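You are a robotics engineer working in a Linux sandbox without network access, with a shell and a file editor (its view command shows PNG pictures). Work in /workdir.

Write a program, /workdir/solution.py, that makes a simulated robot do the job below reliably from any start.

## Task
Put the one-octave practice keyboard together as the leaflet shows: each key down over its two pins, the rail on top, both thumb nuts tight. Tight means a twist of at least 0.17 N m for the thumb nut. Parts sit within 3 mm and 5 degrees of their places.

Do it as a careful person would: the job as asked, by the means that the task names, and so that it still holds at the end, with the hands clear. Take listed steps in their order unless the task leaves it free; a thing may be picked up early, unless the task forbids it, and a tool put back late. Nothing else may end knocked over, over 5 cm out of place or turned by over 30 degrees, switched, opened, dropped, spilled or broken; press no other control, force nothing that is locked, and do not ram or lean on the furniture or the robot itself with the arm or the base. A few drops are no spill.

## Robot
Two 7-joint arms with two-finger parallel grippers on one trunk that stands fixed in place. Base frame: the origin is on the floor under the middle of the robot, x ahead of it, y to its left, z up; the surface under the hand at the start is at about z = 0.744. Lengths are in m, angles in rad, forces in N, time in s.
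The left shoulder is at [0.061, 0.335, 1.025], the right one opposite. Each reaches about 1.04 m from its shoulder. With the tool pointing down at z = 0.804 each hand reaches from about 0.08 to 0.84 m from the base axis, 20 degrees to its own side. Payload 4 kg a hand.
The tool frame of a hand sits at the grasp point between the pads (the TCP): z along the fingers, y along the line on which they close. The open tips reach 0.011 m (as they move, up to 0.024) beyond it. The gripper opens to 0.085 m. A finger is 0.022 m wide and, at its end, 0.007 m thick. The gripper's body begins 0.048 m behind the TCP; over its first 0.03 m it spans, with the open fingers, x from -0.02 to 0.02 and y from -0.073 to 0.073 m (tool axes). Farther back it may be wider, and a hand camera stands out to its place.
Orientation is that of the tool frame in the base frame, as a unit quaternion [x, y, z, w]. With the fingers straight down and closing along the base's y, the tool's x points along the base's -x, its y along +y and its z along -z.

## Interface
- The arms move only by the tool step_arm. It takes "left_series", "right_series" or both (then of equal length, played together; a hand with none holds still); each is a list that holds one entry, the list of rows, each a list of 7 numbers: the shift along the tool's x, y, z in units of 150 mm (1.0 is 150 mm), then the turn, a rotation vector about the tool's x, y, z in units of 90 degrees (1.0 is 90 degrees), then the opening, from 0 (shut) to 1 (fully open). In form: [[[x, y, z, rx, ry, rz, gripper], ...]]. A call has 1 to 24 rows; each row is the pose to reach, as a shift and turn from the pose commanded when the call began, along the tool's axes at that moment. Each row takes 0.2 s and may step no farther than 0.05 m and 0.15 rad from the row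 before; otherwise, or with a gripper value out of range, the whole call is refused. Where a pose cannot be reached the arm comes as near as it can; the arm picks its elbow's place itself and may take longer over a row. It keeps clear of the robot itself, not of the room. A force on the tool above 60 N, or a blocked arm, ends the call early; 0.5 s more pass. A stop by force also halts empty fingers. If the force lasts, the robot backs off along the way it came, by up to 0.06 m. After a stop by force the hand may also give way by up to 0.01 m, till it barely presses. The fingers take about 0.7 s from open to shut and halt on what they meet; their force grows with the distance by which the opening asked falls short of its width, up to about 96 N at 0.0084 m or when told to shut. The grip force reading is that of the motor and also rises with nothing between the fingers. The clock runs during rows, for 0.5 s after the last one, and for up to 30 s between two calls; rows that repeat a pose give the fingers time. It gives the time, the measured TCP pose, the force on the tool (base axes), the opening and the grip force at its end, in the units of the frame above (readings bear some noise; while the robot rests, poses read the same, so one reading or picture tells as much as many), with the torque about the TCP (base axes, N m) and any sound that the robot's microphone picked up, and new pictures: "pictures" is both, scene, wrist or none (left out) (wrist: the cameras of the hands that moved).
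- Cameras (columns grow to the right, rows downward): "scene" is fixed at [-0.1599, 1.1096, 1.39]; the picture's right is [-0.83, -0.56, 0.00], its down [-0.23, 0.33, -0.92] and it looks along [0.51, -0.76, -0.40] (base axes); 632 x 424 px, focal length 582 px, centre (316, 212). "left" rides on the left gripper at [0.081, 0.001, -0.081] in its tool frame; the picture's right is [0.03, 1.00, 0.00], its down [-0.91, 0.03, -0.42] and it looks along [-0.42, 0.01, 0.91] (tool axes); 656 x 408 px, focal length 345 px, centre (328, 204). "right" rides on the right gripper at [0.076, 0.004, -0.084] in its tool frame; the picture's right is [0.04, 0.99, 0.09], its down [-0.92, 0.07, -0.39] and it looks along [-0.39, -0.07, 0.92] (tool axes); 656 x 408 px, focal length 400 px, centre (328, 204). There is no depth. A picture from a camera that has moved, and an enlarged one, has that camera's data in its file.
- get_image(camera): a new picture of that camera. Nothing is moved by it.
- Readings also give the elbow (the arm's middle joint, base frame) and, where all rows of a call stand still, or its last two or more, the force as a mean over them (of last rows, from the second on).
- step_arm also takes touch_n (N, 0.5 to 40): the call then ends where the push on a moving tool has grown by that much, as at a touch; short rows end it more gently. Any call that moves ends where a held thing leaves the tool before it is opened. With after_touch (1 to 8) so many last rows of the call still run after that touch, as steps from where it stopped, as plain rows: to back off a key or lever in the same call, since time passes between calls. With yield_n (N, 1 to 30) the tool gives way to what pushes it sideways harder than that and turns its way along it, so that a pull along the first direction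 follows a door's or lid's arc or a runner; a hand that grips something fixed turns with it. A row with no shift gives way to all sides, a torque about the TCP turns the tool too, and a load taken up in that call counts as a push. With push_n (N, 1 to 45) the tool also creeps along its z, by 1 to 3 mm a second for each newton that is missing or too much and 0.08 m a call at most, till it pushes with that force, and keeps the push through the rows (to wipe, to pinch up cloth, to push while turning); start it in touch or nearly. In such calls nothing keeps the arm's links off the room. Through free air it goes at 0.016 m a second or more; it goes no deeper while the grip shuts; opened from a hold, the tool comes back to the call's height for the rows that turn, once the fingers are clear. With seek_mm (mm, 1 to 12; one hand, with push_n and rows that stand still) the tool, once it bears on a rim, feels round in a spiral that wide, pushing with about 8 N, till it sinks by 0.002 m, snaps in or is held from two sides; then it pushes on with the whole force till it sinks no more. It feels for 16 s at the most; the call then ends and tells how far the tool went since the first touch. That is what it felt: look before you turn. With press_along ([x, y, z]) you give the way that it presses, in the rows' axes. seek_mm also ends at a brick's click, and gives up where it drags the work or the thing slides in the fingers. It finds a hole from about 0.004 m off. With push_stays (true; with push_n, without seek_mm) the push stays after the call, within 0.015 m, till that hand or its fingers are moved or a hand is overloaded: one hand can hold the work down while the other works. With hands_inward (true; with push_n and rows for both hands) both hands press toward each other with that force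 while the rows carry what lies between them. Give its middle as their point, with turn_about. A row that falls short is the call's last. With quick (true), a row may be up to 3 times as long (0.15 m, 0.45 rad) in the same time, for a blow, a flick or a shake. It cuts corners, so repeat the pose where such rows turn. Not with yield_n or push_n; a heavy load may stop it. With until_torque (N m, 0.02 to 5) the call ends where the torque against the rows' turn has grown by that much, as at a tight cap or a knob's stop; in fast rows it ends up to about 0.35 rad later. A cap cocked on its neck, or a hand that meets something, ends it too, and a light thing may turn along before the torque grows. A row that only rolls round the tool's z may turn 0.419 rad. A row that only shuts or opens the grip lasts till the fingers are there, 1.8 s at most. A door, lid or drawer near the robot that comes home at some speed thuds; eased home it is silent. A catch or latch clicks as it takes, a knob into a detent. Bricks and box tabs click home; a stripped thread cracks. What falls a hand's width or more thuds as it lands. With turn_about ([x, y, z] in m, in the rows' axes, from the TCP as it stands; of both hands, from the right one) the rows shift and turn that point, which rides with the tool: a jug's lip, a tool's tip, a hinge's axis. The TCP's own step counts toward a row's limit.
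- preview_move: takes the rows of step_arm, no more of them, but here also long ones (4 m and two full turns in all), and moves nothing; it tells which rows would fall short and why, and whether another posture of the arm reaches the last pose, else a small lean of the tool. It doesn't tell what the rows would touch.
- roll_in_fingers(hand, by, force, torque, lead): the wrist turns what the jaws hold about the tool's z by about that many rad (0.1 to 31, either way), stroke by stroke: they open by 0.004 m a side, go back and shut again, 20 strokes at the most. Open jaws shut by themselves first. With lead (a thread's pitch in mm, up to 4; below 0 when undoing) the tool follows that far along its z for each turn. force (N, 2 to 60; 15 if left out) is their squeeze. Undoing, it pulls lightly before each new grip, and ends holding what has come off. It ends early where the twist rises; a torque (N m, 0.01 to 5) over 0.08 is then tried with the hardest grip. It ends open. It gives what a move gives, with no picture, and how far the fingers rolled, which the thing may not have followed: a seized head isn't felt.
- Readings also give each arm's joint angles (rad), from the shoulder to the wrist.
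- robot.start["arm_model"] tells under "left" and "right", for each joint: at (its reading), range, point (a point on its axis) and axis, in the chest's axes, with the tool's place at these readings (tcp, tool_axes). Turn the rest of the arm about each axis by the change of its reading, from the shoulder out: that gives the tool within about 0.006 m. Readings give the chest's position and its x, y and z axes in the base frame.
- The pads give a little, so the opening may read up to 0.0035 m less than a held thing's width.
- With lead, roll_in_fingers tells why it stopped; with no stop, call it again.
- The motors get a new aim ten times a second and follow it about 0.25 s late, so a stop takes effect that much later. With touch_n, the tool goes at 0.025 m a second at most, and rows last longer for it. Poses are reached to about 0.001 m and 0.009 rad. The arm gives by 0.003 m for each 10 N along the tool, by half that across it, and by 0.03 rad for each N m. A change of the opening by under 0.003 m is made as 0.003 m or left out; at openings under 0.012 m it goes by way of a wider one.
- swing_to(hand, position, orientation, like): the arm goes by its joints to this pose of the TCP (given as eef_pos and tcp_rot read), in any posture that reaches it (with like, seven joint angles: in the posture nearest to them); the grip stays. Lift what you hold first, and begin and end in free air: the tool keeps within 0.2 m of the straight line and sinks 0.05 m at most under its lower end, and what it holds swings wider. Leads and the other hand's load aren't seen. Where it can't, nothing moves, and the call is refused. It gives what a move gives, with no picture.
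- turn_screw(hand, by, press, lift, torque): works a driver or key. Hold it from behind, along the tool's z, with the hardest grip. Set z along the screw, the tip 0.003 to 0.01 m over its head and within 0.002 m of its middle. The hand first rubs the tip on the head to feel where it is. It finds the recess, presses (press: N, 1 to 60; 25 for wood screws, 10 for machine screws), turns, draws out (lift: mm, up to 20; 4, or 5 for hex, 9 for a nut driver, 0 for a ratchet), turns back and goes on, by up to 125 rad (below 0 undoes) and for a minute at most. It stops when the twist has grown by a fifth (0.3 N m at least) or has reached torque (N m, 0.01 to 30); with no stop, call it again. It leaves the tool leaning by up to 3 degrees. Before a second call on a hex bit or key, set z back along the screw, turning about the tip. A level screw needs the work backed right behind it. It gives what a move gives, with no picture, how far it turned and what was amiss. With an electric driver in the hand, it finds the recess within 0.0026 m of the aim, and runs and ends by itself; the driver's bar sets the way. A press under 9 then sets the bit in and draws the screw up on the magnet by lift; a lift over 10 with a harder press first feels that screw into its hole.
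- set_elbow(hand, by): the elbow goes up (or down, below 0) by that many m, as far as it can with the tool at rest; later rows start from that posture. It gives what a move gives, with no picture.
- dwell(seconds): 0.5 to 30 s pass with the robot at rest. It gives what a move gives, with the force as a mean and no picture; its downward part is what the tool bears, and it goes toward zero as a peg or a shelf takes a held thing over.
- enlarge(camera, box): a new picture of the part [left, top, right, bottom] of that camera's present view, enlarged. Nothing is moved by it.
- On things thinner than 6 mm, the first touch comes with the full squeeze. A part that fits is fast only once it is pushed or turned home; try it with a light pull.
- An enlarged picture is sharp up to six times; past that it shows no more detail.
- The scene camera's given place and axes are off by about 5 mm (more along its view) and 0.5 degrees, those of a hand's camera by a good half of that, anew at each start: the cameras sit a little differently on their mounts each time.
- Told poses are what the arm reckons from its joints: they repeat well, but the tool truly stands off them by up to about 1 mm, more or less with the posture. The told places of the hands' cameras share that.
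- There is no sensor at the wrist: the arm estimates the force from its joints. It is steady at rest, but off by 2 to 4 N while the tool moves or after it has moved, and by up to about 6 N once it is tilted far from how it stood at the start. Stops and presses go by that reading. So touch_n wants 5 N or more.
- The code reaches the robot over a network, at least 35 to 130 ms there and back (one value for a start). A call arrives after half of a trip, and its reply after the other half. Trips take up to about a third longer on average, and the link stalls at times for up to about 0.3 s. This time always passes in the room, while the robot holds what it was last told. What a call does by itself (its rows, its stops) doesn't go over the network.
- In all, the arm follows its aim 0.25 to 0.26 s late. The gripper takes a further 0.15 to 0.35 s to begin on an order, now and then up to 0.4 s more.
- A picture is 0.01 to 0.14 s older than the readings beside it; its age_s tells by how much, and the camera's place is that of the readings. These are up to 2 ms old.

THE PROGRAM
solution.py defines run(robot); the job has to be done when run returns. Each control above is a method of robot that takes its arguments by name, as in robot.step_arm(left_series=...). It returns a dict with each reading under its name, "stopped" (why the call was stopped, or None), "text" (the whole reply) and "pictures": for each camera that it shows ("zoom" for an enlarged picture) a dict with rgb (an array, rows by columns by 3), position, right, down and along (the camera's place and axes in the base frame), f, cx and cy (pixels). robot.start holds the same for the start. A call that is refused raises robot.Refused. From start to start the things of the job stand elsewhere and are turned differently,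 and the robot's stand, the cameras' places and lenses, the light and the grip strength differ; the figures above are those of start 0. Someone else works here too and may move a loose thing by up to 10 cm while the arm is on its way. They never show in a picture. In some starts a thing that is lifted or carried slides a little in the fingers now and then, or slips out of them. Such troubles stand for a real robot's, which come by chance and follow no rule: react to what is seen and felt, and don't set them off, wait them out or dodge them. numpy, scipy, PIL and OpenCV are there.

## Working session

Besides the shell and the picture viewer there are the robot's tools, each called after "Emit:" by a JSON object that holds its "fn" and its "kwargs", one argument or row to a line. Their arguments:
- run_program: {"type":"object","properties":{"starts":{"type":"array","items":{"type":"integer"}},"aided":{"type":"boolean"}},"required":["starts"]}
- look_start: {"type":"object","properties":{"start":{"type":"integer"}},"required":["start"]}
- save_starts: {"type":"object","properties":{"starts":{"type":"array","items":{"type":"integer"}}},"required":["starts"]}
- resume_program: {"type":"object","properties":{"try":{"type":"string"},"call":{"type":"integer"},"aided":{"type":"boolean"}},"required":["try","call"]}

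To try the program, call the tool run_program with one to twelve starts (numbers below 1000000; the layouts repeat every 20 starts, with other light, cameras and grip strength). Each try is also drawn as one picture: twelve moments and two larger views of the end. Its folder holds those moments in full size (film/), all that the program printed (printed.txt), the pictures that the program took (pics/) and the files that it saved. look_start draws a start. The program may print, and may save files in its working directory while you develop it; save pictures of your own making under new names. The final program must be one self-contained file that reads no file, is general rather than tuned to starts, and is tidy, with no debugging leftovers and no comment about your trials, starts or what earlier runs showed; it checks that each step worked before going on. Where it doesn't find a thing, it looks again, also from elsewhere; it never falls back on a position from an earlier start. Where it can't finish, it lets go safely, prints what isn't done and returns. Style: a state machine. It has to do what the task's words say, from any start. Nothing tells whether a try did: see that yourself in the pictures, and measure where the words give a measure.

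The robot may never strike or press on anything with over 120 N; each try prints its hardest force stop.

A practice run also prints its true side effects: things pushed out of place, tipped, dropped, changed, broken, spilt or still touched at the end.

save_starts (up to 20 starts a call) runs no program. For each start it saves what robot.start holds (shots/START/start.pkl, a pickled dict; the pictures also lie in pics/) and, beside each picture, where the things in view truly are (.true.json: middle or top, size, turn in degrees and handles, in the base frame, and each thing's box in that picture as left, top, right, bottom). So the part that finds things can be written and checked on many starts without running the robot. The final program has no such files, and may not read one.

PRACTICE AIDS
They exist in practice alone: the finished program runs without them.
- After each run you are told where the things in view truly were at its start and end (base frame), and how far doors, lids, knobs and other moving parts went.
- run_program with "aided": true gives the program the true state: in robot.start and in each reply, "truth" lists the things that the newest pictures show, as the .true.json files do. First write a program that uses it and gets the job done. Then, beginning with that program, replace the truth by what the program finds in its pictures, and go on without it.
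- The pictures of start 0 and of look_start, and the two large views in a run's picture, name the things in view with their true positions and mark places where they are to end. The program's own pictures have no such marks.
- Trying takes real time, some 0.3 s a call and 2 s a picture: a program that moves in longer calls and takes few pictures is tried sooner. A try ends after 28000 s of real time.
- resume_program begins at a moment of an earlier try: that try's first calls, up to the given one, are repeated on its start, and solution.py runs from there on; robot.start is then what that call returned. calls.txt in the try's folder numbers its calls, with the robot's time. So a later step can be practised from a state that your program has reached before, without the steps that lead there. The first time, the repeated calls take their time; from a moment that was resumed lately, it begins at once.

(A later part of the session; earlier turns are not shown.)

```bash
cd /workdir && cat src/00_head.py src/10_shapes.py src/20_view.py
```

```text
"""Assembles the one-octave practice keyboard: twelve keys, the rail and two thumb nuts.

The parts are found in the hand cameras' pictures by fitting their shapes to colours and edges. The
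cameras are calibrated on the keyboard frame. A state machine then takes the parts in the leaflet's
order, measures each in the fingers, sets it on its pins or studs and checks that it sits there.
"""
import colorsys
import itertools
from collections import Counter, namedtuple
from enum import Enum
from functools import cached_property

import cv2
import numpy as np
from scipy import ndimage
from scipy.spatial.transform import Rotation

MM = 0.001
X, Y, Z = np.eye(3)
RANDOM = np.random.default_rng(0)


# ---------------------------------------------------------------------------------------- geometry

def unit(v):
    return v / np.maximum(np.linalg.norm(v, axis=-1, keepdims=True), 1e-12)


def turn(vector):
    """The rotation matrix of a rotation vector (or of an array of them)."""
    return Rotation.from_rotvec(vector).as_matrix()


def rotvec(matrix):
    return Rotation.from_matrix(matrix).as_rotvec()


def wrap(angle):
    return (angle + np.pi) % (2 * np.pi) - np.pi


def heading(v):
    return np.arctan2(v[1], v[0])


def mm(*values):
    return np.array(values, float) * MM


class Pose:
    """A rigid placement: the axes R and the origin p."""

    def __init__(self, R=None, p=(0, 0, 0)):
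        self.R = np.eye(3) if R is None else np.array(R, float)
        self.p = np.array(p, float)

    def __call__(self, points):
        return points @ self.R.T + self.p

    def __matmul__(self, other):
        return Pose(self.R @ other.R, self(other.p))

    def inv(self):
        return Pose(self.R.T, -self.p @ self.R)

    def shifted(self, by):
        return Pose(self.R, self.p + by)

    def turned(self, vector, about=None):
        about = self.p if about is None else about
        R = turn(vector)
        return Pose(R @ self.R, about + R @ (self.p - about))

    def minus(self, other):
        """The shift and the turn that lead from the other pose to this one."""
        return np.r_[self.p - other.p, rotvec(self.R @ other.R.T)]

    def plus(self, step):
        return Pose(turn(step[3:]) @ self.R, self.p + step[:3])


# ------------------------------------------------------------------------------------------- parts
# Sizes are in mm at scale 1. x runs from the front of the keyboard to its rear and is 0 at the
# balance pins, y runs to the left, z up from a part's underside.

WOOD, WHITE, BLACK, BROWN, BRASS, FELT, SHADE, TABLE = range(8)

HEAD_PITCH = 22.63
PIN_Y = np.r_[3.5 - (np.arange(5) + 0.5) * 3 / 5, 0.5 - (np.arange(7) + 0.5) * 4 / 7] * HEAD_PITCH
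WHITE_SEATS = dict(C=0, D=2, E=4, F=5, G=7, A=9, B=11)
HEAD_Y = {note: (3 - k) * HEAD_PITCH - PIN_Y[seat] for k, (note, seat) in enumerate(WHITE_SEATS.items())}
WEIGHT_X = dict(C=87.6, D=85.6, E=83.7, F=81.8, G=79.8, A=77.9, B=75.9, black=82.0)
STICKER_X = -135.7
STICKER_HUE = dict(C=359, D=30, E=54, F=129, G=189, A=229, B=290)
REAR_PIN_X, PIN_TOP, BED, CHEEK_TOP = 106.0, 57.0, 24.3, 42.0
STUD_X, STUD_Y, STUD_TOP, THREAD_TOP = -22.9, 90.55, 70.6, 64.3
KEY_HALF, KEY_TOP, RAIL_TOP, NUT_RADIUS, NUT_TOP, COLLAR = 6.0, 15.1, 17.0, 11.7, 14.1, 4.5


class Shape:
    """What a part looks like: points along its edges, spots on its faces, and solid boxes, the main one first."""

    def __init__(self, telltale):
        self.telltale, self.edges, self.spots, self.boxes = telltale, [], [], []

    def edge(self, a, b, face, other_face, radius=0.0):
        a, b = np.array(a, float), np.array(b, float)
        count = int(np.ceil(1.3 * np.linalg.norm(b - a) ** 0.6))
        for t in np.arange(1, count + 1) / (count + 1):
            self.edges.append(np.r_[(a + (b - a) * t) * MM, unit(b - a), face, other_face, radius * MM])

    def outline(self, x, y, z, faces=(Z, Z, Z, Z), up=Z):
        corners = [(x[0], y[0], z), (x[1], y[0], z), (x[1], y[1], z), (x[0], y[1], z)]
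        for k in range(4):
            self.edge(corners[k], corners[(k + 1) % 4], up, faces[k])

    def stripe(self, x, y, z):
        for at in x:
            self.edge((at, y[0], z), (at, y[1], z), Z, Z)

    def ring(self, x, y, z, radius, count, up=Z, solid=False):
        for angle in np.arange(count) * 2 * np.pi / count:
            out = np.array([np.cos(angle), np.sin(angle), 0])
            self.edges.append(np.r_[mm(x, y, z) + out * radius * MM, np.cross(Z, out), up, out if solid else up, 0])

    def rod(self, x, y, z, radius):
        for side in (-radius, radius):
            self.edge((x, y, z[0]), (x, y, z[1]), Z, -Z, side)

    def paint(self, material, xs, ys, zs, face=Z):
        for point in itertools.product(*map(np.atleast_1d, (xs, ys, zs))):
            self.spots.append(np.r_[mm(*point), face, material])

    def coat(self, material, xs, y, z):
        """Spots along the middle of the four long faces of a box."""
        for side, k in ((-1, 0), (1, 1)):
            self.paint(material, xs, y[k], np.mean(z), Y * side)
            self.paint(material, xs, np.mean(y), z[k], Z * side)

    def solid(self, x, y, z):
        self.boxes.append(np.transpose([x, y, z]) * MM)

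    def box(self, x, y, z):
        self.solid(x, y, z)
        self.outline(x, y, z[1], (-Y, X, Y, -X))
        if z[0] == 0:
            self.outline(x, y, 0, (-Y, X, Y, -X), -Z)
        for i, j in itertools.product((0, 1), repeat=2):
            self.edge((x[i], y[j], z[0]), (x[i], y[j], z[1]), X * (2 * i - 1), Y * (2 * j - 1))

    def slot(self, x, half, top):
        for z, up in ((top, Z), (0, -Z)):
            self.outline((x - half, x + half), (-2.05, 2.05), z, (up,) * 4, up)

    def done(self):
        self.edges, self.spots, self.boxes = map(np.array, (self.edges, self.spots, self.boxes))
        return self

    def joined(self, other, pose):
        """This shape with the colours and the solids of another one that sits on it."""
        both = Shape(self.telltale)
        both.edges = self.edges
        both.spots = np.r_[self.spots, np.c_[pose(other.spots[:, :3]), other.spots[:, 3:6] @ pose.R.T, other.spots[:, 6]]]
        both.boxes = np.r_[self.boxes, np.sort(pose(other.boxes), axis=1)]
        return both

    @cached_property
    def skin(self):
        return surface_points(self.boxes)


def surface_points(boxes, spacing=4 * MM):
    points = []
    for low, high in boxes:
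        grid = np.stack(np.meshgrid(*(np.linspace(a, b, int((b - a) / spacing) + 2) for a, b in zip(low, high))), -1)
        points.append(grid[((grid == low) | (grid == high)).any(-1)])
    return np.concatenate(points)


def box_distance(points, boxes):
    """How far each point is from the nearest of the boxes; below 0 inside one."""
    out = np.maximum(boxes[:, 0] - points[..., None, :], points[..., None, :] - boxes[:, 1])
    return (np.linalg.norm(np.maximum(out, 0), axis=-1) + np.minimum(out.max(-1), 0)).min(-1)


def key_shape(name):
    shape = Shape(BLACK if name == "black" else WHITE)
    width, height, weight = (-KEY_HALF, KEY_HALF), (0, KEY_TOP), WEIGHT_X[name]
    if name == "black":
        cap = np.linspace(-96, -35, 7)
        shape.box((-104, 115.3), width, height)
        shape.solid((-100, -31.9), (-4.8, 4.8), (KEY_TOP - 0.5, 26.6))
        shape.outline((-99.1, -31.9), (-4.8, 4.8), 26.6, (-Y, X, Y, -X))
        shape.stripe([-31.9], width, KEY_TOP)
        shape.paint(BLACK, cap, 0, 26.6)
        shape.paint(WOOD, cap, 0, 0, -Z)
        for side in (-1, 1):
            shape.edge((-31.9, KEY_HALF * side, 0), (-31.9, KEY_HALF * side, KEY_TOP), Y * side, Y * side)
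            shape.edge((-31.9, 4.8 * side, KEY_TOP), (-31.9, 4.8 * side, 26.6), X, Y * side)
            shape.paint(BLACK, cap, KEY_HALF * side, 9, Y * side)
        shape.slot(0, 2.7, KEY_TOP)
    else:
        y, head = HEAD_Y[name], [-146, -124, -117, -110]
        shape.box((-106.3, 115.3), width, height)
        shape.box((-148.9, -105.8), (y - 10.7, y + 10.7), height)
        shape.box((-12.5, 12.5), width, (KEY_TOP - 0.5, 24.7))
        shape.stripe([-29.8], width, KEY_TOP)
        shape.ring(STICKER_X, y, KEY_TOP, 7.0, 12)
        shape.coat(WHITE, head, (y - 10.7, y + 10.7), height)
        shape.paint(WHITE, head, y + np.copysign(8.3, y), 0, -Z)
        shape.paint(WHITE, np.linspace(-96, -33, 6), 0, KEY_TOP)
        shape.slot(0, 2.7, 24.7)
    shape.box((weight - 11.3, weight + 11.3), (-5.2, 5.2), (KEY_TOP - 0.5, 22.5))
    shape.coat(BRASS, weight + np.array([-7, 0, 7]), (-5.2, 5.2), (KEY_TOP, 22.5))
    shape.coat(WOOD, [-24, -18, 18, 30, 42, 54], width, height)
    shape.slot(REAR_PIN_X, 4.0, KEY_TOP)
    return shape.done()


def rail_shape():
    shape = Shape(BROWN)
    shape.box((-100.1, 100.1), (-7.1, 7.1), (0, RAIL_TOP))
    shape.coat(BROWN, np.r_[-97, np.linspace(-80, 80, 9), 97], (-7.1, 7.1), (0, RAIL_TOP))
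    for x, (z, up) in itertools.product((-STUD_Y, STUD_Y), ((0, -Z), (RAIL_TOP, Z))):
        shape.ring(x, 0, z, 3.4, 12, up)
    return shape.done()


def nut_shape():
    shape = Shape(BRASS)
    for x, y in ((11.1, 3.5), (8.3, 8.3), (3.5, 11.1)):
        shape.solid((-x, x), (-y, y), (COLLAR, NUT_TOP))
    shape.solid((-4.2, 4.2), (-4.2, 4.2), (0, NUT_TOP))
    shape.rod(0, 0, (COLLAR, NUT_TOP), NUT_RADIUS)
    shape.rod(0, 0, (0, COLLAR), 6.0)
    shape.ring(0, 0, 0, 6.0, 16, -Z, solid=True)
    for z, bore_z, up in ((COLLAR, 0, -Z), (NUT_TOP, NUT_TOP, Z)):
        shape.ring(0, 0, z, NUT_RADIUS, 31, up, solid=True)
        shape.ring(0, 0, bore_z, 3.2, 16, up)
    for angle in np.arange(10) * np.pi / 5:
        out = np.array([np.cos(angle), np.sin(angle), 0])
        shape.paint(BRASS, *out[:2] * NUT_RADIUS, [7, 11], out)
        shape.paint(BRASS, *out[:2] * 8, NUT_TOP)
        shape.paint(BRASS, *out[:2] * 9, COLLAR, -Z)
    return shape.done()


def frame_shape():
    shape = Shape(FELT)
    inside, across = (-80.4, 80.4), np.linspace(-66, 66, 5)
    shape.solid((-160, 119), (-81, 81), (0, 16))
    for side in (-1, 1):
        shape.box((-159.8, 118.5), sorted((80.4 * side, 99.7 * side)), (0, CHEEK_TOP))
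        shape.paint(BROWN, np.linspace(-150, 110, 7), 90 * side, CHEEK_TOP)
        shape.rod(STUD_X, STUD_Y * side, (CHEEK_TOP, STUD_TOP - 1), 2.9)
        shape.ring(STUD_X, STUD_Y * side, STUD_TOP, 2.1, 10)
        shape.solid((STUD_X - 2.1, STUD_X + 2.1), (STUD_Y * side - 2.1, STUD_Y * side + 2.1), (CHEEK_TOP, STUD_TOP))
    for x, z in (((-142.2, -127.8), 18.8), ((-100.5, -88.5), 19.6), ((95.3, 115.3), 22.9)):
        shape.stripe(x, inside, z)
        shape.paint(FELT, x[0] + 6, across, z)
    shape.stripe((-8.4, 8.4), inside, 21.9)
    shape.stripe((-160, -150.8), inside, 22.9)
    shape.paint(WOOD, [-114, -75, -35, 35, 75], across[::2], 16)
    for y in PIN_Y:
        shape.ring(0, y, 23.4, 4.9, 10)
        for x, top in ((0, PIN_TOP), (REAR_PIN_X, 51.1)):
            shape.rod(x, y, (BED, top - 2), 1.55)
            shape.ring(x, y, top, 0.75, 4)
            shape.solid((x - 1.2, x + 1.2), (y - 1.2, y + 1.2), (16, top))
    for y in np.arange(-3, 4) * HEAD_PITCH:
        shape.outline((-159.5, -152.3), (y - 6.9, y + 6.9), 22.9)
    return shape.done()


SHAPES = {name: key_shape(name) for name in WEIGHT_X}
SHAPES.update(rail=rail_shape(), nut=nut_shape(), frame=frame_shape())


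class Part:
    """A shape at a place. All parts share the scale that is measured on the frame."""

    def __init__(self, name, pose, scale, shape=None):
        self.name, self.pose, self.scale, self.shape = name, pose, scale, shape or SHAPES[name]
        self.certainty = 0.0

    def at(self, pose):
        return Part(self.name, pose, self.scale, self.shape)

    @cached_property
    def skin(self):
        return self.pose(self.shape.skin * self.scale)

    def point(self, x, y, z):
        return self.pose(mm(x, y, z) * self.scale)

    def hides(self, points, eye):
        """Which of the points lie behind this part as seen from the eye."""
        back = self.pose.inv()
        start = back(points)[:, None] / self.scale
        way = back(eye) / self.scale - start + 1e-12
        near = (self.shape.boxes[:, 0] + 0.2 * MM - start) / way
        far = (self.shape.boxes[:, 1] - 0.2 * MM - start) / way
        return (np.maximum(np.minimum(near, far).max(2), 0) < np.maximum(near, far).min(2)).any(1)

    def overlaps(self, other, share):
        """Whether more than that share of this part's core lies in the other part."""
        low, high = self.shape.boxes.transpose(1, 0, 2)
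        core = (low + high) / 2 + np.linspace(-0.45, 0.45, 9)[:, None, None] * (high - low) * X
        core = (other.pose.inv() @ self.pose)(core * self.scale)
        return np.mean(box_distance(core, other.shape.boxes * other.scale) < 1.5 * MM) > share


# ---------------------------------------------------------------------------------------- pictures

# For each material the mean and the spread of log(red / green), log(blue / green) and log(brightness).
LOOKS = np.float32([[0.16, -0.30, 0.05, 0.07, 0.12, 0.20], [0.00, -0.01, 0.33, 0.05, 0.05, 0.18],
                    [-0.02, 0.03, -0.90, 0.06, 0.07, 0.40], [0.20, -0.11, -0.48, 0.08, 0.09, 0.22],
                    [0.18, -0.98, 0.14, 0.09, 0.27, 0.22], [0.75, 0.07, -0.70, 0.17, 0.13, 0.28],
                    [0.27, -0.50, -0.90, 0.11, 0.20, 0.40], [-0.25, 0.18, -0.20, 0.13, 0.12, 0.30]])


def fingertip(gap):
    """How far the fingertips reach beyond the TCP at this opening."""
    return 0.024 - 0.013 * ((gap - 0.01) / 0.075) ** 2


def finger_boxes(gap):
    """Pads, finger backs and links as boxes (low corner, high corner) in the tool frame."""
    boxes = np.array([[(-11, 0, -40), (11, 7.5, 0)], [(-8, 7, -45), (8, 15, -7)],
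                      [(-15, 0, -70), (15, 33, -42)], [(-20, 0, -130), (20, 58, -68)]]) * MM
    boxes += [0, gap / 2, fingertip(gap)]
    return np.concatenate([boxes, np.sort(boxes * [1, -1, 1], axis=1)])


def sample(image, pixels, how=cv2.INTER_LINEAR):
    """The image's values at an array of pixel positions."""
    flat = pixels.reshape(-1, 2).astype(np.float32)
    grid = np.resize(flat, (len(flat) // 512 + 1, 512, 2))
    values = cv2.remap(image, grid, None, how, borderMode=cv2.BORDER_REPLICATE)
    return values.reshape(-1, *image.shape[2:])[:len(flat)].reshape(pixels.shape[:-1] + image.shape[2:])


def told_pose(picture):
    axes = np.transpose([picture["right"], picture["down"], picture["along"]])
    return Pose(Rotation.from_matrix(axes).as_matrix(), picture["position"])


class Camera:
    """A hand camera: its told place on the tool, and how it truly sits against that."""

    def __init__(self, mount):
        self.mount, self.error = mount, Pose()


class View:
    """One picture of a hand camera."""

    def __init__(self, picture, camera, gap):
        self.camera, self.gap, self.told = camera, gap, told_pose(picture)
        self.f, self.centre = picture["f"], np.array([picture["cx"], picture["cy"]]) - 0.5
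        self.image = cv2.GaussianBlur(np.float32(picture["rgb"]), (0, 0), 0.7)
        self.level = np.percentile(self.image.mean(2), 75)
        self.place()

    def place(self, nudge=np.zeros(6)):
        """Sets the camera's pose from its calibration, and masks the fingers and the border."""
        self.pose = (self.told @ self.camera.error).plus(nudge)
        self.tool = self.pose @ (self.camera.mount @ self.camera.error).inv()
        self.free = np.zeros(self.image.shape[:2], np.uint8)
        self.free[3:-3, 3:-3] = 1
        for box in finger_boxes(self.gap):
            corners = np.array(list(itertools.product(*(box + [[-0.7 * MM], [0.7 * MM]]).T)))
            pixels = self.project(self.tool(corners))[0]
            cv2.fillConvexPoly(self.free, cv2.convexHull(np.int32(pixels)), 0)

    @cached_property
    def materials(self):
        """For each material, a map of how well the pixels agree with it, from -1 to 1."""
        red, green, blue = np.log((self.image + 12) / np.float32(self.level + 12)).transpose(2, 0, 1)
        colour = np.array([red - green, blue - green, (red + green) / 2])
        odds = np.array([(1 + (((colour - look[:3]) / look[3:]) ** 2).sum(0) / 8) ** -5.5 / look[3:].prod() ** 0.6
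                         for look in LOOKS[:, :, None, None]])
        return 2 * (odds / odds.sum(0)) ** 0.35 - 1

    @cached_property
    def grain(self):
        """Edge strength and direction at each pixel, as a complex number with twice the edge's angle."""
        slope = cv2.Sobel(self.image, -1, 1, 0) + 1j * cv2.Sobel(self.image, -1, 0, 1)
        return -(slope ** 2).sum(2) / ((np.abs(slope) ** 2).sum(2) + np.float32(0.5 * self.level) ** 2)

    def project(self, points):
        local = (points - self.pose.p) @ self.pose.R
        depth = np.maximum(local[..., 2], 0.005)
        return local[..., :2] * (self.f / depth)[..., None] + self.centre, depth

    def rays(self, pixels):
        flat = (pixels - self.centre) / self.f
        return np.concatenate([flat, np.ones_like(flat[..., :1])], axis=-1) @ self.pose.R.T

    def on_level(self, pixels, z):
        rays = self.rays(pixels)
        return self.pose.p + rays * (z - self.pose.p[2]) / np.minimum(rays[..., 2:], -0.05)

    def shows(self, points, parts=()):
        seen = sample(self.free, self.project(points)[0], cv2.INTER_NEAREST) > 0
        for part in parts:
            seen[seen] = ~part.hides(points[seen], self.pose.p)
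        return seen


def visible_edges(part, view, others=()):
    """The part's edge points that the view shows, and the edges' directions there."""
    points, along, face, other_face, radius = np.split(part.shape.edges, [3, 6, 9, 12], axis=1)
    sight = unit(part.pose.inv()(view.pose.p) / part.scale - points)
    facing = np.maximum((sight * face).sum(1), (sight * other_face).sum(1)) > 0.1
    points = part.pose((points + radius * unit(np.cross(along, sight))) * part.scale)[facing]
    seen = view.shows(points, [part, *others])
    return points[seen], along[facing][seen] @ part.pose.R.T


def visible_spots(part, view, others=()):
    """The part's spots that the view shows, and their materials. In the shade only black can be told."""
    spots, face, material = np.split(part.shape.spots, [3, 6], axis=1)
    spots, face = part.pose(spots * part.scale), face @ part.pose.R.T
    telling = (face[:, 2] > 0.5) | (material[:, 0] == BLACK)
    seen = telling & ((unit(view.pose.p - spots) * face).sum(1) > 0.25) & view.shows(spots, [part, *others])
    return spots[seen], material[seen, 0].astype(int)


def match_edges(part, view, reach, others=()):
    """Looks for the part's edges within reach of where they should show.

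    Gives the edge points, how their offsets change as they move (pixels per m), their offsets
    (pixels) and weights, which are 0 where no edge shows.
    """
    points, along = visible_edges(part, view, others)
    if not len(points):
        return points, points, np.zeros(0), np.zeros(0)
    pixels, depth = view.project(points)
    tangent = unit(view.project(points + along * 1e-4)[0] - pixels)
    normal = tangent[:, ::-1] * [1, -1]
    slope = np.c_[normal * view.f, -((pixels - view.centre) * normal).sum(1)] @ view.pose.R.T / depth[:, None]
    span = np.clip(reach * view.f / depth, 1.2, 30)
    steps = np.arange(-int(2.5 * span.max()) - 2, int(2.5 * span.max()) + 3) / 2
    line = pixels[:, None] + steps[:, None] * normal[:, None]
    profile = sum(sample(view.image, line + k * tangent[:, None], cv2.INTER_CUBIC) for k in (-0.7, 0.7)) / 2
    contrast = np.linalg.norm(profile[:, 2:] - profile[:, :-2], axis=2) / view.level
    before, here, after, steps = contrast[:, :-2], contrast[:, 1:-1], contrast[:, 2:], steps[2:-2]
    peak = (here > before) & (here >= after) & (here > 0.035) & (sample(view.free, line[:, 2:-2]) > 0)
    merit = peak * np.sqrt(here) * np.exp(-(steps / span[:, None]) ** 2)
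    best = np.arange(len(points)), merit.argmax(1)
    offset = steps[best[1]] + 0.25 * (before - after)[best] / np.minimum((before - 2 * here + after)[best], -1e-6)
    weight = peak[best] * np.minimum(here[best] / 0.15, 1) / (np.maximum(span / 3, 0.5) ** 2 + offset ** 2)
    return points, slope, np.where(peak[best], offset, 99.0), weight


def fit(part, views, reaches, leeway, others=(), guess=None):
    """The part moved so that its edges lie on those in the views.

    The reaches (mm) narrow from round to round; leeway tells how far it may shift (mm) and turn
    (mrad) from the guess, along and about the base axes.
    """
    guess, stiffness = guess or part.pose, mm(*leeway) ** -2
    for reach in mm(*reaches):
        normal, pull = np.diag(stiffness), stiffness * guess.minus(part.pose)
        for view in views:
            points, slope, offset, weight = match_edges(part, view, reach, others)
            rows = np.c_[slope, np.cross(points - part.pose.p, slope)]
            normal += rows.T @ (rows * weight[:, None]) / 4
            pull += rows.T @ (weight * offset) / 4
        part = part.at(part.pose.plus(np.linalg.solve(normal, pull)))
    return part


def support(part, views, others=()):
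    """The share of the part's visible edge points that lie on an edge in the views."""
    hits = []
    for view in views:
        _, slope, offset, _ = match_edges(part, view, 0.7 * MM, others)
        hits.extend(np.abs(offset) < np.maximum(0.8, 0.45 * MM * np.linalg.norm(slope, axis=1)))
    return np.sum(hits) / (len(hits) + 10)


def likeness(part, view, R, p, others=()):
    """How well colours and edges in the view agree with the part at each of many poses like its own."""
    spots, materials = visible_spots(part, view, others)
    edges, along = visible_edges(part, view, others)
    axes = np.float32(view.pose.R.T @ R).reshape(-1, 3)
    points = np.float32(part.pose.inv()(np.r_[spots, edges]))
    local = (axes @ points.T).reshape(len(R), 3, -1) + np.float32(view.pose.inv()(p))[:, :, None]
    flat = local[:, :2] / np.maximum(local[:, 2:], 0.005)
    height, width = view.free.shape
    column, row = (np.clip(flat[:, k] * view.f + float(view.centre[k] + 0.5), 0, size - 1).astype(int)
                   for k, size in enumerate((width, height)))
    index, count = row * width + column, len(spots)
    free = view.free.take(index)
    colours = view.materials.take(index[:, :count] + materials * height * width)
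    way = (axes @ np.float32(along @ part.pose.R).T).reshape(len(R), 3, -1)
    way = way[:, :2] - way[:, 2:] * flat[:, :, count:]
    way = (way[:, 0] - 1j * way[:, 1]) ** 2
    lines = (view.grain.take(index[:, count:]) * way).real / (np.abs(way) + 1e-9)
    return ((colours * free[:, :count]).sum(1) / (count + 4)
            + 2 * (lines * free[:, count:]).sum(1) / (len(edges) + 20)) / 3


def search(part, views, spread, others=(), rounds=6):
    """The best of random poses near the part's, drawn ever closer (mm and mrad, along its own axes)."""
    spread, merit = mm(*spread), 0.0
    for _ in range(rounds):
        steps = RANDOM.normal(size=(200, 6)) * spread * (RANDOM.random((200, 6)) < 0.7)
        steps[0] = 0
        R, p = part.pose.R @ turn(steps[:, 3:]), part.pose(steps[:, :3])
        merits = sum(likeness(part, view, R, p, others) for view in views)
        best = merits.argmax()
        part, merit, spread = part.at(Pose(R[best], p[best])), merits[best], spread * 0.7
    return part, merit


def calibrate(views, sightings):
    """Fits the frame's pose and scale together with how the cameras truly sit on the hands.

    The sightings are the frame as each view shows it by itself.
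    """
    frame = sightings[0].at(Pose(turn(Z * heading(sightings[0].pose.R[:, 0])), sightings[0].pose.p))
    cameras = list(dict.fromkeys(view.camera for view in views))
    leeway = [(50, 50, 50, 1, 1, 200)] + [(4, 4, 4, 6, 6, 6)] * len(cameras) + [(0.4,) * 3 + (0.8,) * 3] * len(views)
    stiffness = np.r_[mm(*np.ravel(leeway)), 0.03] ** -2
    total = np.zeros(len(stiffness))
    sums = total[6:-1].reshape(-1, 6)
    for view, seen, nudge in zip(views, sightings, sums[len(cameras):]):
        nudge[:] = (frame.pose @ seen.pose.inv() @ view.pose).minus(view.told)
        view.place(nudge)
    for reach in mm(1.5, 2, 2, 1.5, 1, 1, 1):
        normal, pull = np.diag(stiffness), -stiffness * total
        for k, view in enumerate(views):
            points, slope, offset, weight = match_edges(frame, view, reach)
            arm, lever = points - frame.pose.p, np.cross(points - view.pose.p, slope)
            rows = np.zeros((len(points), len(leeway), 6))
            rows[:, 0] = np.c_[slope, np.cross(arm, slope)]
            rows[:, 1 + cameras.index(view.camera)] = -np.c_[slope @ view.pose.R, lever @ view.pose.R]
            rows[:, 1 + len(cameras) + k] = -np.c_[slope, lever]
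            rows = np.c_[rows.reshape(len(points), 6 * len(leeway)), (slope * arm).sum(1)]
            normal += rows.T @ (rows * weight[:, None]) / 10
            pull += rows.T @ (weight * offset) / 10
        step = np.linalg.solve(normal, pull)
        total += step
        frame = Part("frame", frame.pose.plus(step[:6]), frame.scale * (1 + step[-1]))
        for camera, error in zip(cameras, sums):
            camera.error = Pose().plus(error)
        for view, nudge in zip(views, sums[len(cameras):]):
            view.place(nudge)
    return frame
```

```bash
cd /workdir && cat src/25_find.py src/30_hand.py src/40_grips.py
```

```text
# ----------------------------------------------------------------------------------- finding parts

def sure_from(part):
    """The quality from which a sighting counts. The plainer the part looks, the more it takes."""
    if part.name == "rail" and abs(part.pose.R[2, 2]) < 0.8:
        return 0.86
    return 0.66 if part.name in ("rail", "nut") else 0.62


def guesses(name, scale, view, roll, heights, count=4000):
    """Random poses that put the part's telltale material on pixels of it, and their likeness."""
    shape = SHAPES[name]
    odds = cv2.erode(np.maximum(view.materials[shape.telltale] - 0.2, 0) ** 2 * view.free, np.ones((3, 3)))
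    patches = ndimage.label(odds)[0].ravel()
    odds = odds.ravel() / np.sqrt(np.bincount(patches)[patches] + 300) + 1e-12
    rows, columns = np.divmod(RANDOM.choice(len(odds), count, p=odds / odds.sum()), view.free.shape[1])
    grain = ndimage.uniform_filter(view.grain, 19)[rows, columns] ** 0.5
    pixels, z = np.c_[columns, rows], RANDOM.uniform(*heights, (count, 1))
    anchors = view.on_level(pixels, z)
    way = view.on_level(pixels + np.c_[grain.real, grain.imag], z) - anchors
    half_turns = RANDOM.choice({"frame": (0.5, 1.5), "nut": np.arange(0, 2, 0.125)}.get(name, (0, 1)), count)
    lying = turn(X * roll)
    R = turn(np.outer(heading(way.T) + RANDOM.normal(0, 0.03, count) + np.pi * half_turns, Z)) @ lying
    spots = shape.spots[shape.spots[:, 6] == shape.telltale]
    upward = spots[:, 3:6] @ lying[2]
    p = anchors - np.einsum("nij,nj->ni", R, RANDOM.choice(spots[upward > upward.max() - 0.3, :3], count) * scale)
    model = Part(name, Pose(turn(Z * heading(view.pose.R[:, 0])) @ lying, view.on_level(view.centre, z.mean())), scale)
    return R, p, likeness(model, view, R, p)


def sight_frame(frame, view):
    """The frame as this view alone shows it, near where it is expected."""
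    frame, _ = search(frame, [view], (8, 8, 12, 10, 10, 25), rounds=8)
    return fit(frame, [view], (3, 3, 2, 2, 1.5, 1, 1), (20, 20, 20, 20, 20, 50))


def find_frame(view, table):
    R, p, merits = guesses("frame", 1.0, view, 0, (table, table + 0.045))
    found = [sight_frame(Part("frame", Pose(R[k], p[k]), 1.0), view) for k in np.argsort(-merits)[:3]]
    return max(found, key=lambda frame: support(frame, [view]))


def sticker_notes(key, views, others=()):
    """The notes that the colour of a white key's sticker may stand for: all, where no view shows it."""
    y = HEAD_Y[key.name]
    patch = np.array([key.point(STICKER_X + dx, y + dy, KEY_TOP) for dx in range(-4, 5) for dy in range(-4, 5)])
    plain = key.point(-115, y, KEY_TOP)
    tints = []
    for view in views:
        if unit(view.pose.p - plain) @ key.pose.R[:, 2] > 0.35 and view.shows(np.r_[patch, [plain]], others).all():
            tint = sample(view.image, view.project(patch)[0]) / sample(view.image + 1, view.project(plain)[0])
            tints.append(tint[np.argsort(np.ptp(tint, axis=1))[-25:]].mean(0))
    hue, saturation, _ = colorsys.rgb_to_hsv(*np.median(tints or [np.ones(3)], axis=0))
    return [note for note, own in STICKER_HUE.items() if saturation < 0.2 or abs(wrap(np.radians(own - 360 * hue))) < 0.7]


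def settle(part, views, others):
    """The part fitted closely from a rough pose, with its note if it is a white key, and the fit's quality."""
    spread = (4, 4, 4, 100, 100, 200) if part.name == "nut" else (8, 3, 3, 150, 30, 20)
    leeway = (6, 6, 6, 200, 200, 200)
    part, _ = search(part, views, spread, others, rounds=4)
    names = [part.name]
    if part.name in STICKER_HUE:
        names = sticker_notes(part, views, others)
    results = []
    for name in names:
        near, _ = search(Part(name, part.pose, part.scale), views, np.multiply(spread, 0.6), others, rounds=4)
        near = fit(near, views, (2, 1.5, 1, 1), leeway, others)
        results.append((near, quality(near, views, others)))
    return max(results, key=lambda result: result[1])


def colour_match(part, views, others, required=()):
    """How well each of the part's materials shows where it should, from 0 to 1."""
    agreement = {material: [] for material in required}
    for view in views:
        spots, materials = visible_spots(part, view, others)
        columns, rows = np.rint(view.project(spots)[0]).astype(int).T
        for material, value in zip(materials, view.materials[materials, rows, columns]):
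            agreement.setdefault(material, []).append((value + 1) / 2)
    return np.prod([min(1, 0.2 + 1.3 * np.mean(values)) if values else 0 for values in agreement.values()])


def quality(part, views, others):
    """How surely the views show the part at its place, by its edges and its colours, from 0 to 1."""
    return support(part, views, others) * colour_match(part, views, others, [part.shape.telltale])


def in_sight(part, views, frame):
    return max(view.shows(part.skin[::25], [frame]).mean() for view in views) > 0.7


def rolled(part, roll):
    """The part lying on another face, with its upper face where it was."""
    core = part.shape.boxes[0] * part.scale
    R = turn(Z * heading(part.pose.R[:, 0] if part.name != "nut" else np.cross(Z, part.pose.R[:, 2]))) @ turn(X * roll)
    rise = (core[1] - core[0])[[np.abs(part.pose.R[2]).argmax(), np.abs(R[2]).argmax()]] @ [0.5, -0.5]
    return part.at(Pose(R, part.pose(core.mean(0)) - R @ core.mean(0) + Z * rise))


def squared_up(part):
    """A nut or the rail with its axes chosen the usual way; both look the same in several."""
    R = part.pose.R
    if part.name == "nut":
        axis = Z * np.sign(R[2, 2]) if abs(R[2, 2]) > 0.985 else R[:, 2]
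        level = unit(np.cross(Z, axis) + 1e-6 * X)
        R = np.transpose([level, np.cross(axis, level), axis])
    elif part.name == "rail" and R[2, 2] < -0.7:
        R = R @ turn(X * np.pi)
    middle = part.shape.boxes[0].mean(0) * part.scale
    return part.at(Pose(R, part.pose(middle) - R @ middle))


def find_parts(name, frame, views, others, most):
    """Up to so many loose parts of one kind (any white key stands for all), and doubtful sightings of more."""
    table, shape, solids = frame.pose.p[2], SHAPES[name], [frame] + others
    rolls = np.array({"rail": (0, 1), "nut": (0, 1, 2)}.get(name, (0, 1, -1, 2))) * np.pi / 2
    middle = shape.spots[shape.spots[:, 6] == shape.telltale, :3].mean(0) * frame.scale
    pool = []
    for view, roll in itertools.product(views, rolls):
        R, p, merits = guesses(name, frame.scale, view, roll, (table + 0.012, table + 0.07))
        pixels = view.project(R @ middle + p)[0]
        while merits.max() > 0.28:
            k = merits.argmax()
            pool.append((merits[k] * (1.7 if roll == 0 else 1), Part(name, Pose(R[k], p[k]), frame.scale), view, pixels[k]))
            merits[np.linalg.norm(pixels - pixels[k], axis=1) < 14] = 0
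    sure, doubtful, tried = [], [], 0
    for _, part, view, pixel in sorted(pool, key=lambda entry: -entry[0])[:400]:
        if len(sure) >= most or tried >= len(sure) + 20:
            break
        if any(thing.hides(view.on_level(pixel[None], table), view.pose.p).all() for thing in sure + others):
            continue
        ray = view.rays(pixel)
        p = part.pose.p + np.outer(np.arange(0.005, 0.085, 0.002) + table - part.pose(middle)[2], ray / ray[2])
        R = np.repeat(part.pose.R[None], len(p), axis=0)
        best = sum(likeness(part, view, R, p) for view in views).argmax()
        part = part.at(Pose(R[best], p[best]))
        if any(part.overlaps(thing, 0.5) for thing in sure + solids):
            continue
        tried += 1
        part, value = settle(part, views, solids)
        if value > 0.3 and (part.pose.R[2, 2] < 0.9 or value < 0.72):
            on_each_face = [settle(rolled(part, roll), views, solids) for roll in rolls]
            part, value = max([(part, value)] + on_each_face, key=lambda entry: entry[1])
        if not any(part.overlaps(thing, 0.15) for thing in sure + solids) and part.skin[:, 2].min() > table - 0.006:
            part = squared_up(part)
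            part.certainty = value
            (sure if value > sure_from(part) and in_sight(part, views, frame) else doubtful).append(part)
    doubtful.sort(key=lambda part: -part.certainty)
    return sure, [part for part in doubtful if part.certainty > sure_from(part) - 0.27]


# ------------------------------------------------------------------------------------------- hands

WRIST = 0.31
WIDEST = 0.085


class Setback(Exception):
    """Something did not go as expected, and the robot has to take stock again."""


class Slip(Setback):
    """The held part has left the fingers."""


def facing_down(yaw, pitch=0.0):
    """Tool axes with the fingers down and the camera toward the heading; pitch raises its view."""
    return turn(Z * yaw) @ turn(Y * pitch) @ np.diag([1.0, -1.0, -1.0])


class Hand:
    """One arm with its gripper and camera."""

    def __init__(self, robot, name):
        self.robot, self.name = robot, name
        self.side = 1 if name == "left" else -1
        self.shoulder = np.add(robot.start["arm_model"][name]["point"][1], robot.start["chest position"])
        self.home = Pose(facing_down(0), self.shoulder + [0.4, 0.22 * self.side, 0.055])
        self.read(robot.start)
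        self.camera = Camera(self.pose.inv() @ told_pose(robot.start["pictures"][name]))
        self.opening, self.gripping = WIDEST, False

    def read(self, reply):
        self.reply = reply
        self.pose = self.aim = Pose(Rotation.from_quat(reply[self.name + "_tcp_rot"]).as_matrix(),
                                    reply[self.name + "_eef_pos"])
        self.gap = reply[self.name + "_finger_gap"]
        self.joints = np.array(reply[self.name + "_joint angles"])

    def stretch(self, pose):
        return np.linalg.norm(pose(-Z * WRIST) - self.shoulder)

    def reaches(self, pose, stretch=0.71):
        """Whether the arm gets there with its elbow up and bent."""
        length = self.stretch(pose)
        if not 0.25 < length < stretch:
            return False
        along = (pose(-Z * WRIST) - self.shoulder) / length
        bend = np.arccos((0.314 ** 2 + length ** 2 - 0.421 ** 2) / (2 * 0.314 * length))
        forearm = along * np.cos(bend) - unit(Z - along * along[2]) * np.sin(bend)
        return forearm @ pose.R[:, 2] > np.cos(1.95)

    def play(self, poses, **options):
        """Runs through the poses in one call, and tells whether the tool got to the last one."""
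        steps = [self.aim.inv() @ pose for pose in poses]
        rows = [[*step.p / 0.15, *rotvec(step.R) / (np.pi / 2), np.clip(self.opening / WIDEST, 0, 1)] for step in steps]
        self.read(self.robot.step_arm(**{self.name + "_series": [np.array(rows).tolist()]}, **options))
        miss = self.pose.minus(poses[-1])
        arrived = not self.reply["stopped"] and np.linalg.norm(miss[:3]) < 0.003 and np.linalg.norm(miss[3:]) < 0.02
        if arrived and "push_n" not in options:
            self.aim = poses[-1].plus(0.35 * miss)
        if self.gripping and (self.gap < self.opening + 0.002 or "left the tool" in (self.reply["stopped"] or "")):
            self.gripping = False
            raise Slip("the part slipped out of the fingers")
        return arrived

    def path(self, goals, stride):
        """Poses along straight ways through the goals, turning the way round that the wrist allows."""
        poses, start, roll = [], self.aim, self.joints[6]
        for goal in goals:
            q = Rotation.from_matrix(goal.R @ start.R.T).as_quat()
            spin = wrap(2 * np.arctan2(q[2], q[3]))
            swept = wrap(heading(goal(-Z * WRIST) - self.shoulder) - heading(start(-Z * WRIST) - self.shoulder))
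            if abs(spin) > 0.6 and abs(roll - self.side * (spin - swept)) > np.pi:
                spin += self.side * np.copysign(2 * np.pi, roll - self.side * (spin - swept))
            tilt = rotvec(turn(-Z * spin) @ goal.R @ start.R.T)
            count = int(max(np.linalg.norm(goal.p - start.p) / stride, (abs(spin) + np.linalg.norm(tilt)) / 0.12)) + 1
            for t in np.arange(1, count + 1) / count:
                R = turn(Z * spin * t) @ turn(tilt * t) @ start.R
                wrist_straight = (R - (1 - t) * start.R - t * goal.R)[:, 2] * [WRIST, WRIST, 0]
                pose = Pose(R, start.p + (goal.p - start.p) * t + wrist_straight)
                step = pose.minus(poses[-1] if poses else start)
                poses += [pose.plus(-step / 2), pose] if np.linalg.norm(step[:3]) > 0.045 else [pose]
            start, roll = goal, roll - self.side * (spin - swept)
        return poses

    def move(self, *goals, stride=0.03, **options):
        poses = self.path(goals, stride)
        return all(self.play(poses[k:k + 24], **options) for k in range(0, len(poses), 24))

    def go(self, *goals, stride=0.03):
        """A move through free air that has to succeed; the arm changes its posture if need be."""
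        for goal in goals:
            if np.abs(goal.minus(self.aim)).max() < 1e-4 or self.move(goal, stride=stride):
                continue
            if self.reply["stopped"]:
                raise Setback(self.reply["stopped"])
            if not self.move(goal, stride=stride):
                self.swing(goal)
                if not self.move(goal, stride=stride):
                    raise Setback("the arm does not get there")

    def swing(self, goal, **options):
        orientation = Rotation.from_matrix(goal.R).as_quat().tolist()
        self.read(self.robot.swing_to(hand=self.name, position=goal.p.tolist(), orientation=orientation, **options))

    @property
    def wound_up(self):
        """Whether the shoulder is turned backward, which keeps the arm from reaching across."""
        return abs(self.joints[0]) > 1.7 or abs(self.joints[0]) > 1.0 and self.joints[1] < 0

    def unwind(self):
        """Stands the upper arm upright and turns the shoulder forward, which hardly moves the tool."""
        upright = Pose(self.home.R, self.shoulder + (self.home.p - self.shoulder) * [0.8, 0.8, 1])
        self.go(upright)
        self.read(self.robot.set_elbow(hand=self.name, by=0.3))
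        self.swing(upright, like=[-0.5, 0.15, 0.0, self.joints[3], 0.0, *self.joints[5:].tolist()])
        self.go(self.home)

    def feel(self, goal, force=8):
        """Moves slowly until the goal or a touch, and gives the distance that is left."""
        self.move(goal, stride=0.005, touch_n=force)
        return np.linalg.norm(self.pose.p - goal.p)

    def set_fingers(self, opening):
        self.opening, self.gripping = opening, False
        self.play([self.aim] * 4)

    def squeeze(self, width):
        self.set_fingers(width - 0.0075)
        self.gripping = -0.0036 < self.gap - width < 0.0025
        return self.gripping

    def snap(self):
        self.play([self.aim], pictures="wrist")
        pictures = self.reply["pictures"] or self.robot.get_image(camera=self.name)["pictures"]
        return View(pictures[self.name], self.camera, self.gap)

    def viewpoint(self, target, distance, yaw, pitch=-0.3):
        """A pose within reach from which the camera shows the target."""
        R = facing_down(yaw, pitch)
        pose = Pose(R, target - R @ self.camera.mount(unit(Z - 0.1 * Y) * distance))
        toward_shoulder = unit(np.cross(target - self.shoulder, Z))
        leaning = (pose.turned(toward_shoulder * angle, target) for angle in sorted(np.arange(-0.4, 0.8, 0.05), key=abs))
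        return next((pose for pose in leaning if self.reaches(pose, 0.69)), None)


# ---------------------------------------------------------------------------------- choosing grips

Grip = namedtuple("Grip", "tool middle width")          # the tool and the fingertips' middle in the part's frame
Plan = namedtuple("Plan", "cost part hand grip taking opening seat")
PITCHES = (0, -0.15, 0.15, -0.3, 0.3, -0.45, 0.45, -0.6)
HAND_BOXES = np.array([[(-45, -64, -330), (45, 64, -78)], [(40, -35, -125), (108, 35, -62)]]) * MM


def hand_boxes(opening):
    return np.r_[HAND_BOXES, finger_boxes(opening)]


def is_clear(tool, opening, points, ground, room=1.2 * MM):
    """Whether the hand keeps off the points and the ground. The rounded backs of the fingers need no room."""
    boxes = hand_boxes(opening)
    lowest = tool.p[2] + (boxes * tool.R[2]).min(1).sum(1)
    if lowest[:2].min() < ground + 0.025 or lowest.min() < ground + 0.7 * MM:
        return False
    points = tool.inv()(points)
    points = points[(points[:, 2] < fingertip(opening) + room) & (np.abs(points[:, 1]) < 0.11)]
    points = points[np.abs(points[:, 0]) < np.where(points[:, 2] < -0.06, 0.11, 0.022)]
    return (box_distance(points, boxes) > -0.5 * MM).all() and (box_distance(points, boxes[[2, 6]]) > room).all()


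def bar_grips(part, quarters, best_x):
    """Grips across a key or the rail from so many quarter turns off its top, with their costs."""
    boxes = part.shape.boxes * part.scale
    front, rear = boxes[:, 0, 0].min(), boxes[:, 1, 0].max()
    for x, quarter in itertools.product(np.r_[np.linspace(front + 6 * MM, rear - 6 * MM, 24), best_x], quarters):
        across = 1 + quarter % 2
        under_pads = np.clip(x + mm(-14, 0, 14), front, rear)
        cuts = [boxes[(boxes[:, 0, 0] <= at) & (at <= boxes[:, 1, 0])] for at in under_pads]
        widths = [np.ptp(cut[:, :, across]) for cut in cuts]
        if np.ptp(widths) > 0.1 * MM:
            continue
        middle = (cuts[1][:, 0].min(0) + cuts[1][:, 1].max(0)) / 2
        middle = np.array([x, middle[1], middle[2] if across == 2 else boxes[0, 1, 2] / 2 + 0.5 * MM])
        for way, pitch in itertools.product((1, -1), PITCHES):
            R = turn(X * quarter * np.pi / 2) @ facing_down(heading(X * way), pitch)
            cost = abs(x * way - best_x) * 15 if part.name == "rail" else abs(x - best_x) * 15 + 0.6 * (way < 0)
            yield cost + 3 * abs(pitch), Grip(Pose(R, middle - R[:, 2] * fingertip(widths[1])), middle, widths[1])


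def nut_grips(part, pitches):
    """Grips across the nut's head, with their costs."""
    width = 2 * NUT_RADIUS * MM * part.scale
    for yaw, pitch, shy in itertools.product(np.arange(12) * np.pi / 6, pitches, mm(0, 2, 5.5)):
        R, middle = facing_down(yaw, pitch), mm(0, 0, (COLLAR + NUT_TOP) / 2) * part.scale
        tool = Pose(R, middle + R[:, 2] * (3.5 * MM - fingertip(width)) + part.pose.R[2] * shy)
        yield 3 * abs(pitch) + 0.1 * abs(wrap(yaw)) + 250 * shy, Grip(tool, middle, width)


def seating_grips(part):
    """The grips with which the part can be set in its place."""
    if part.name == "nut":
        return nut_grips(part, np.arange(-6, 7) * 0.15)
    return bar_grips(part, [0], 0.025 if part.name == "rail" else 0.035)


def release_height(tool, width, frame):
    """How far above this pose the hand can open without touching the keyboard, or None."""
    near = frame.skin[np.linalg.norm(frame.skin - tool.p, axis=1) < 0.2]
    clear = (up for up in np.arange(0, 18, 0.5) * MM
             if is_clear(tool.shifted(Z * up), width + 0.005, near, frame.pose.p[2], 0.8 * MM)
             and is_clear(tool.shifted(Z * up), width, near, frame.pose.p[2], 0.8 * MM))
    return next(clear, None)


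def usable_seat(hand, part, grip, seats, frame):
    """Of the equal seats (in the frame's own axes) one in which the hand can set the part, or None."""
    for seat in sorted(seats, key=lambda seat: -np.trace(frame.pose.R @ seat.R @ part.pose.R.T)):
        tool = frame.pose @ seat @ grip.tool
        if hand.reaches(tool) and hand.reaches(tool.shifted(Z * 0.07)):
            if release_height(tool, grip.width, frame) is not None:
                return seat
    return None


def ways_to_take(part, grips, hands, obstacles, variety):
    """Plans to take the part from where it lies, the cheapest first. The jaws may come at a slant."""
    points = np.concatenate([part.skin] + [thing.skin for thing in obstacles])
    points = points[box_distance(part.pose.inv()(points), part.shape.boxes) < 0.16]
    ground = part.skin[:, 2].min()
    slants = [0] if part.name == "nut" else [0, -0.2, 0.2, -0.4, 0.4]
    options = [(cost + 5 * abs(slant) + narrow + variety * RANDOM.random(), grip, slant, spare)
               for cost, grip in grips if part.pose.R[2] @ grip.tool.R[:, 2] < -0.4
               for slant in slants for spare, narrow in ((0.011, 0), (0.007, 0.5), (0.0045, 1.5))]
    for cost, grip, slant, spare in sorted(options, key=lambda option: option[0]):
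        taking = grip.tool.turned(X * slant, grip.middle)
        tool, opening = part.pose @ taking, grip.width + spare + 0.012 * abs(slant)
        able = [hand for hand in hands if hand.reaches(tool) and hand.reaches(tool.shifted(Z * 0.09))]
        if able and is_clear(tool, opening, points, ground):
            for hand in sorted(able, key=lambda hand: hand.stretch(tool)):
                yield Plan(cost, part, hand, grip, taking, opening, None)


def plan_direct(part, seats, hands, frame, others, variety):
    """A plan to take the part and seat it with one grip, or None."""
    for plan in ways_to_take(part, seating_grips(part), hands, [frame] + others, variety):
        seat = usable_seat(plan.hand, part, plan.grip, seats, frame)
        if seat is not None:
            return plan._replace(seat=seat)
    return None


def plan_hand_over(giving, taker, seats, frame):
    """A plan for the other hand to take the part, with the part where the two hands meet; or None."""
    giver, place = giving.hand, np.array([min(frame.pose.p[0] - 0.06, 0.44), 0, frame.pose.p[2] + 0.15])
    in_the_way = giving.grip.tool(surface_points(hand_boxes(giving.grip.width + 0.012), 10 * MM))
    turns = [turn(Z * yaw) @ turn(X * roll) for yaw in np.arange(12) * np.pi / 6 for roll in np.arange(16) * np.pi / 8]
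    for cost, grip in sorted(seating_grips(giving.part), key=lambda option: option[0]):
        if box_distance(grip.tool.inv()(in_the_way), hand_boxes(grip.width + 0.016)).min() < 0.025:
            continue
        seat = usable_seat(taker, giving.part, grip, seats, frame)
        pointing = np.transpose([giving.grip.tool.R[:, 2], grip.tool.R[:, 2]])
        easy = np.transpose([-0.7 * Z - Y * giver.side, -0.7 * Z - Y * taker.side])
        for R in sorted(turns, key=lambda R: -np.sum(R @ pointing * easy))[:8] if seat else ():
            part = giving.part.at(Pose(R, place - R @ (grip.middle + giving.grip.middle) / 2))
            tools = part.pose @ giving.grip.tool, part.pose @ grip.tool
            apart = (tools[0](-Z * WRIST) - tools[1](-Z * WRIST))[1] * giver.side > 0.25
            if apart and giver.reaches(tools[0]) and taker.reaches(tools[1]):
                return Plan(cost, part, taker, grip, grip.tool, grip.width + 0.016, seat)
    return None


def plan_tip_over(plan, frame, others):
    """Where to set a nut down again so that it lies a quarter turn nearer to upright, or None."""
    nut, points = plan.part, np.concatenate([thing.skin for thing in [frame] + others])
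    hinge, middle, ground = (nut.pose @ plan.grip.tool).R[:, 1], nut.pose(plan.grip.middle), nut.skin[:, 2].min()
    for way in (1, -1):
        tipped = nut.at(nut.pose.turned(hinge * way * np.pi / 2, middle))
        rest = tipped.pose.shifted(Z * (ground - tipped.skin[:, 2].min()))
        tool = rest @ plan.grip.tool
        if rest.R[2, 2] > nut.pose.R[2, 2] + 0.7 and plan.hand.reaches(tool) and is_clear(tool, plan.opening, points, ground):
            return rest
    return None


def free_place(part, hand, hold, frame, others):
    """Where to put a held part aside: where it came from, or else on the emptiest spot beside the frame."""
    spots = [frame.pose @ Pose(p=mm(20, y * hand.side, 20)) for y in range(150, 420, 10)]
    if part.skin[:, 2].min() < frame.pose.p[2] + 0.02:
        spots.insert(0, part.pose)

    def room(spot):
        points = part.at(spot).skin[::5]
        nearest = min(box_distance(thing.pose.inv()(points), thing.shape.boxes).min() for thing in [frame] + others)
        return hand.reaches(spot @ hold), nearest + (spot is part.pose and nearest > 0.003)

    return max(spots, key=room)
```

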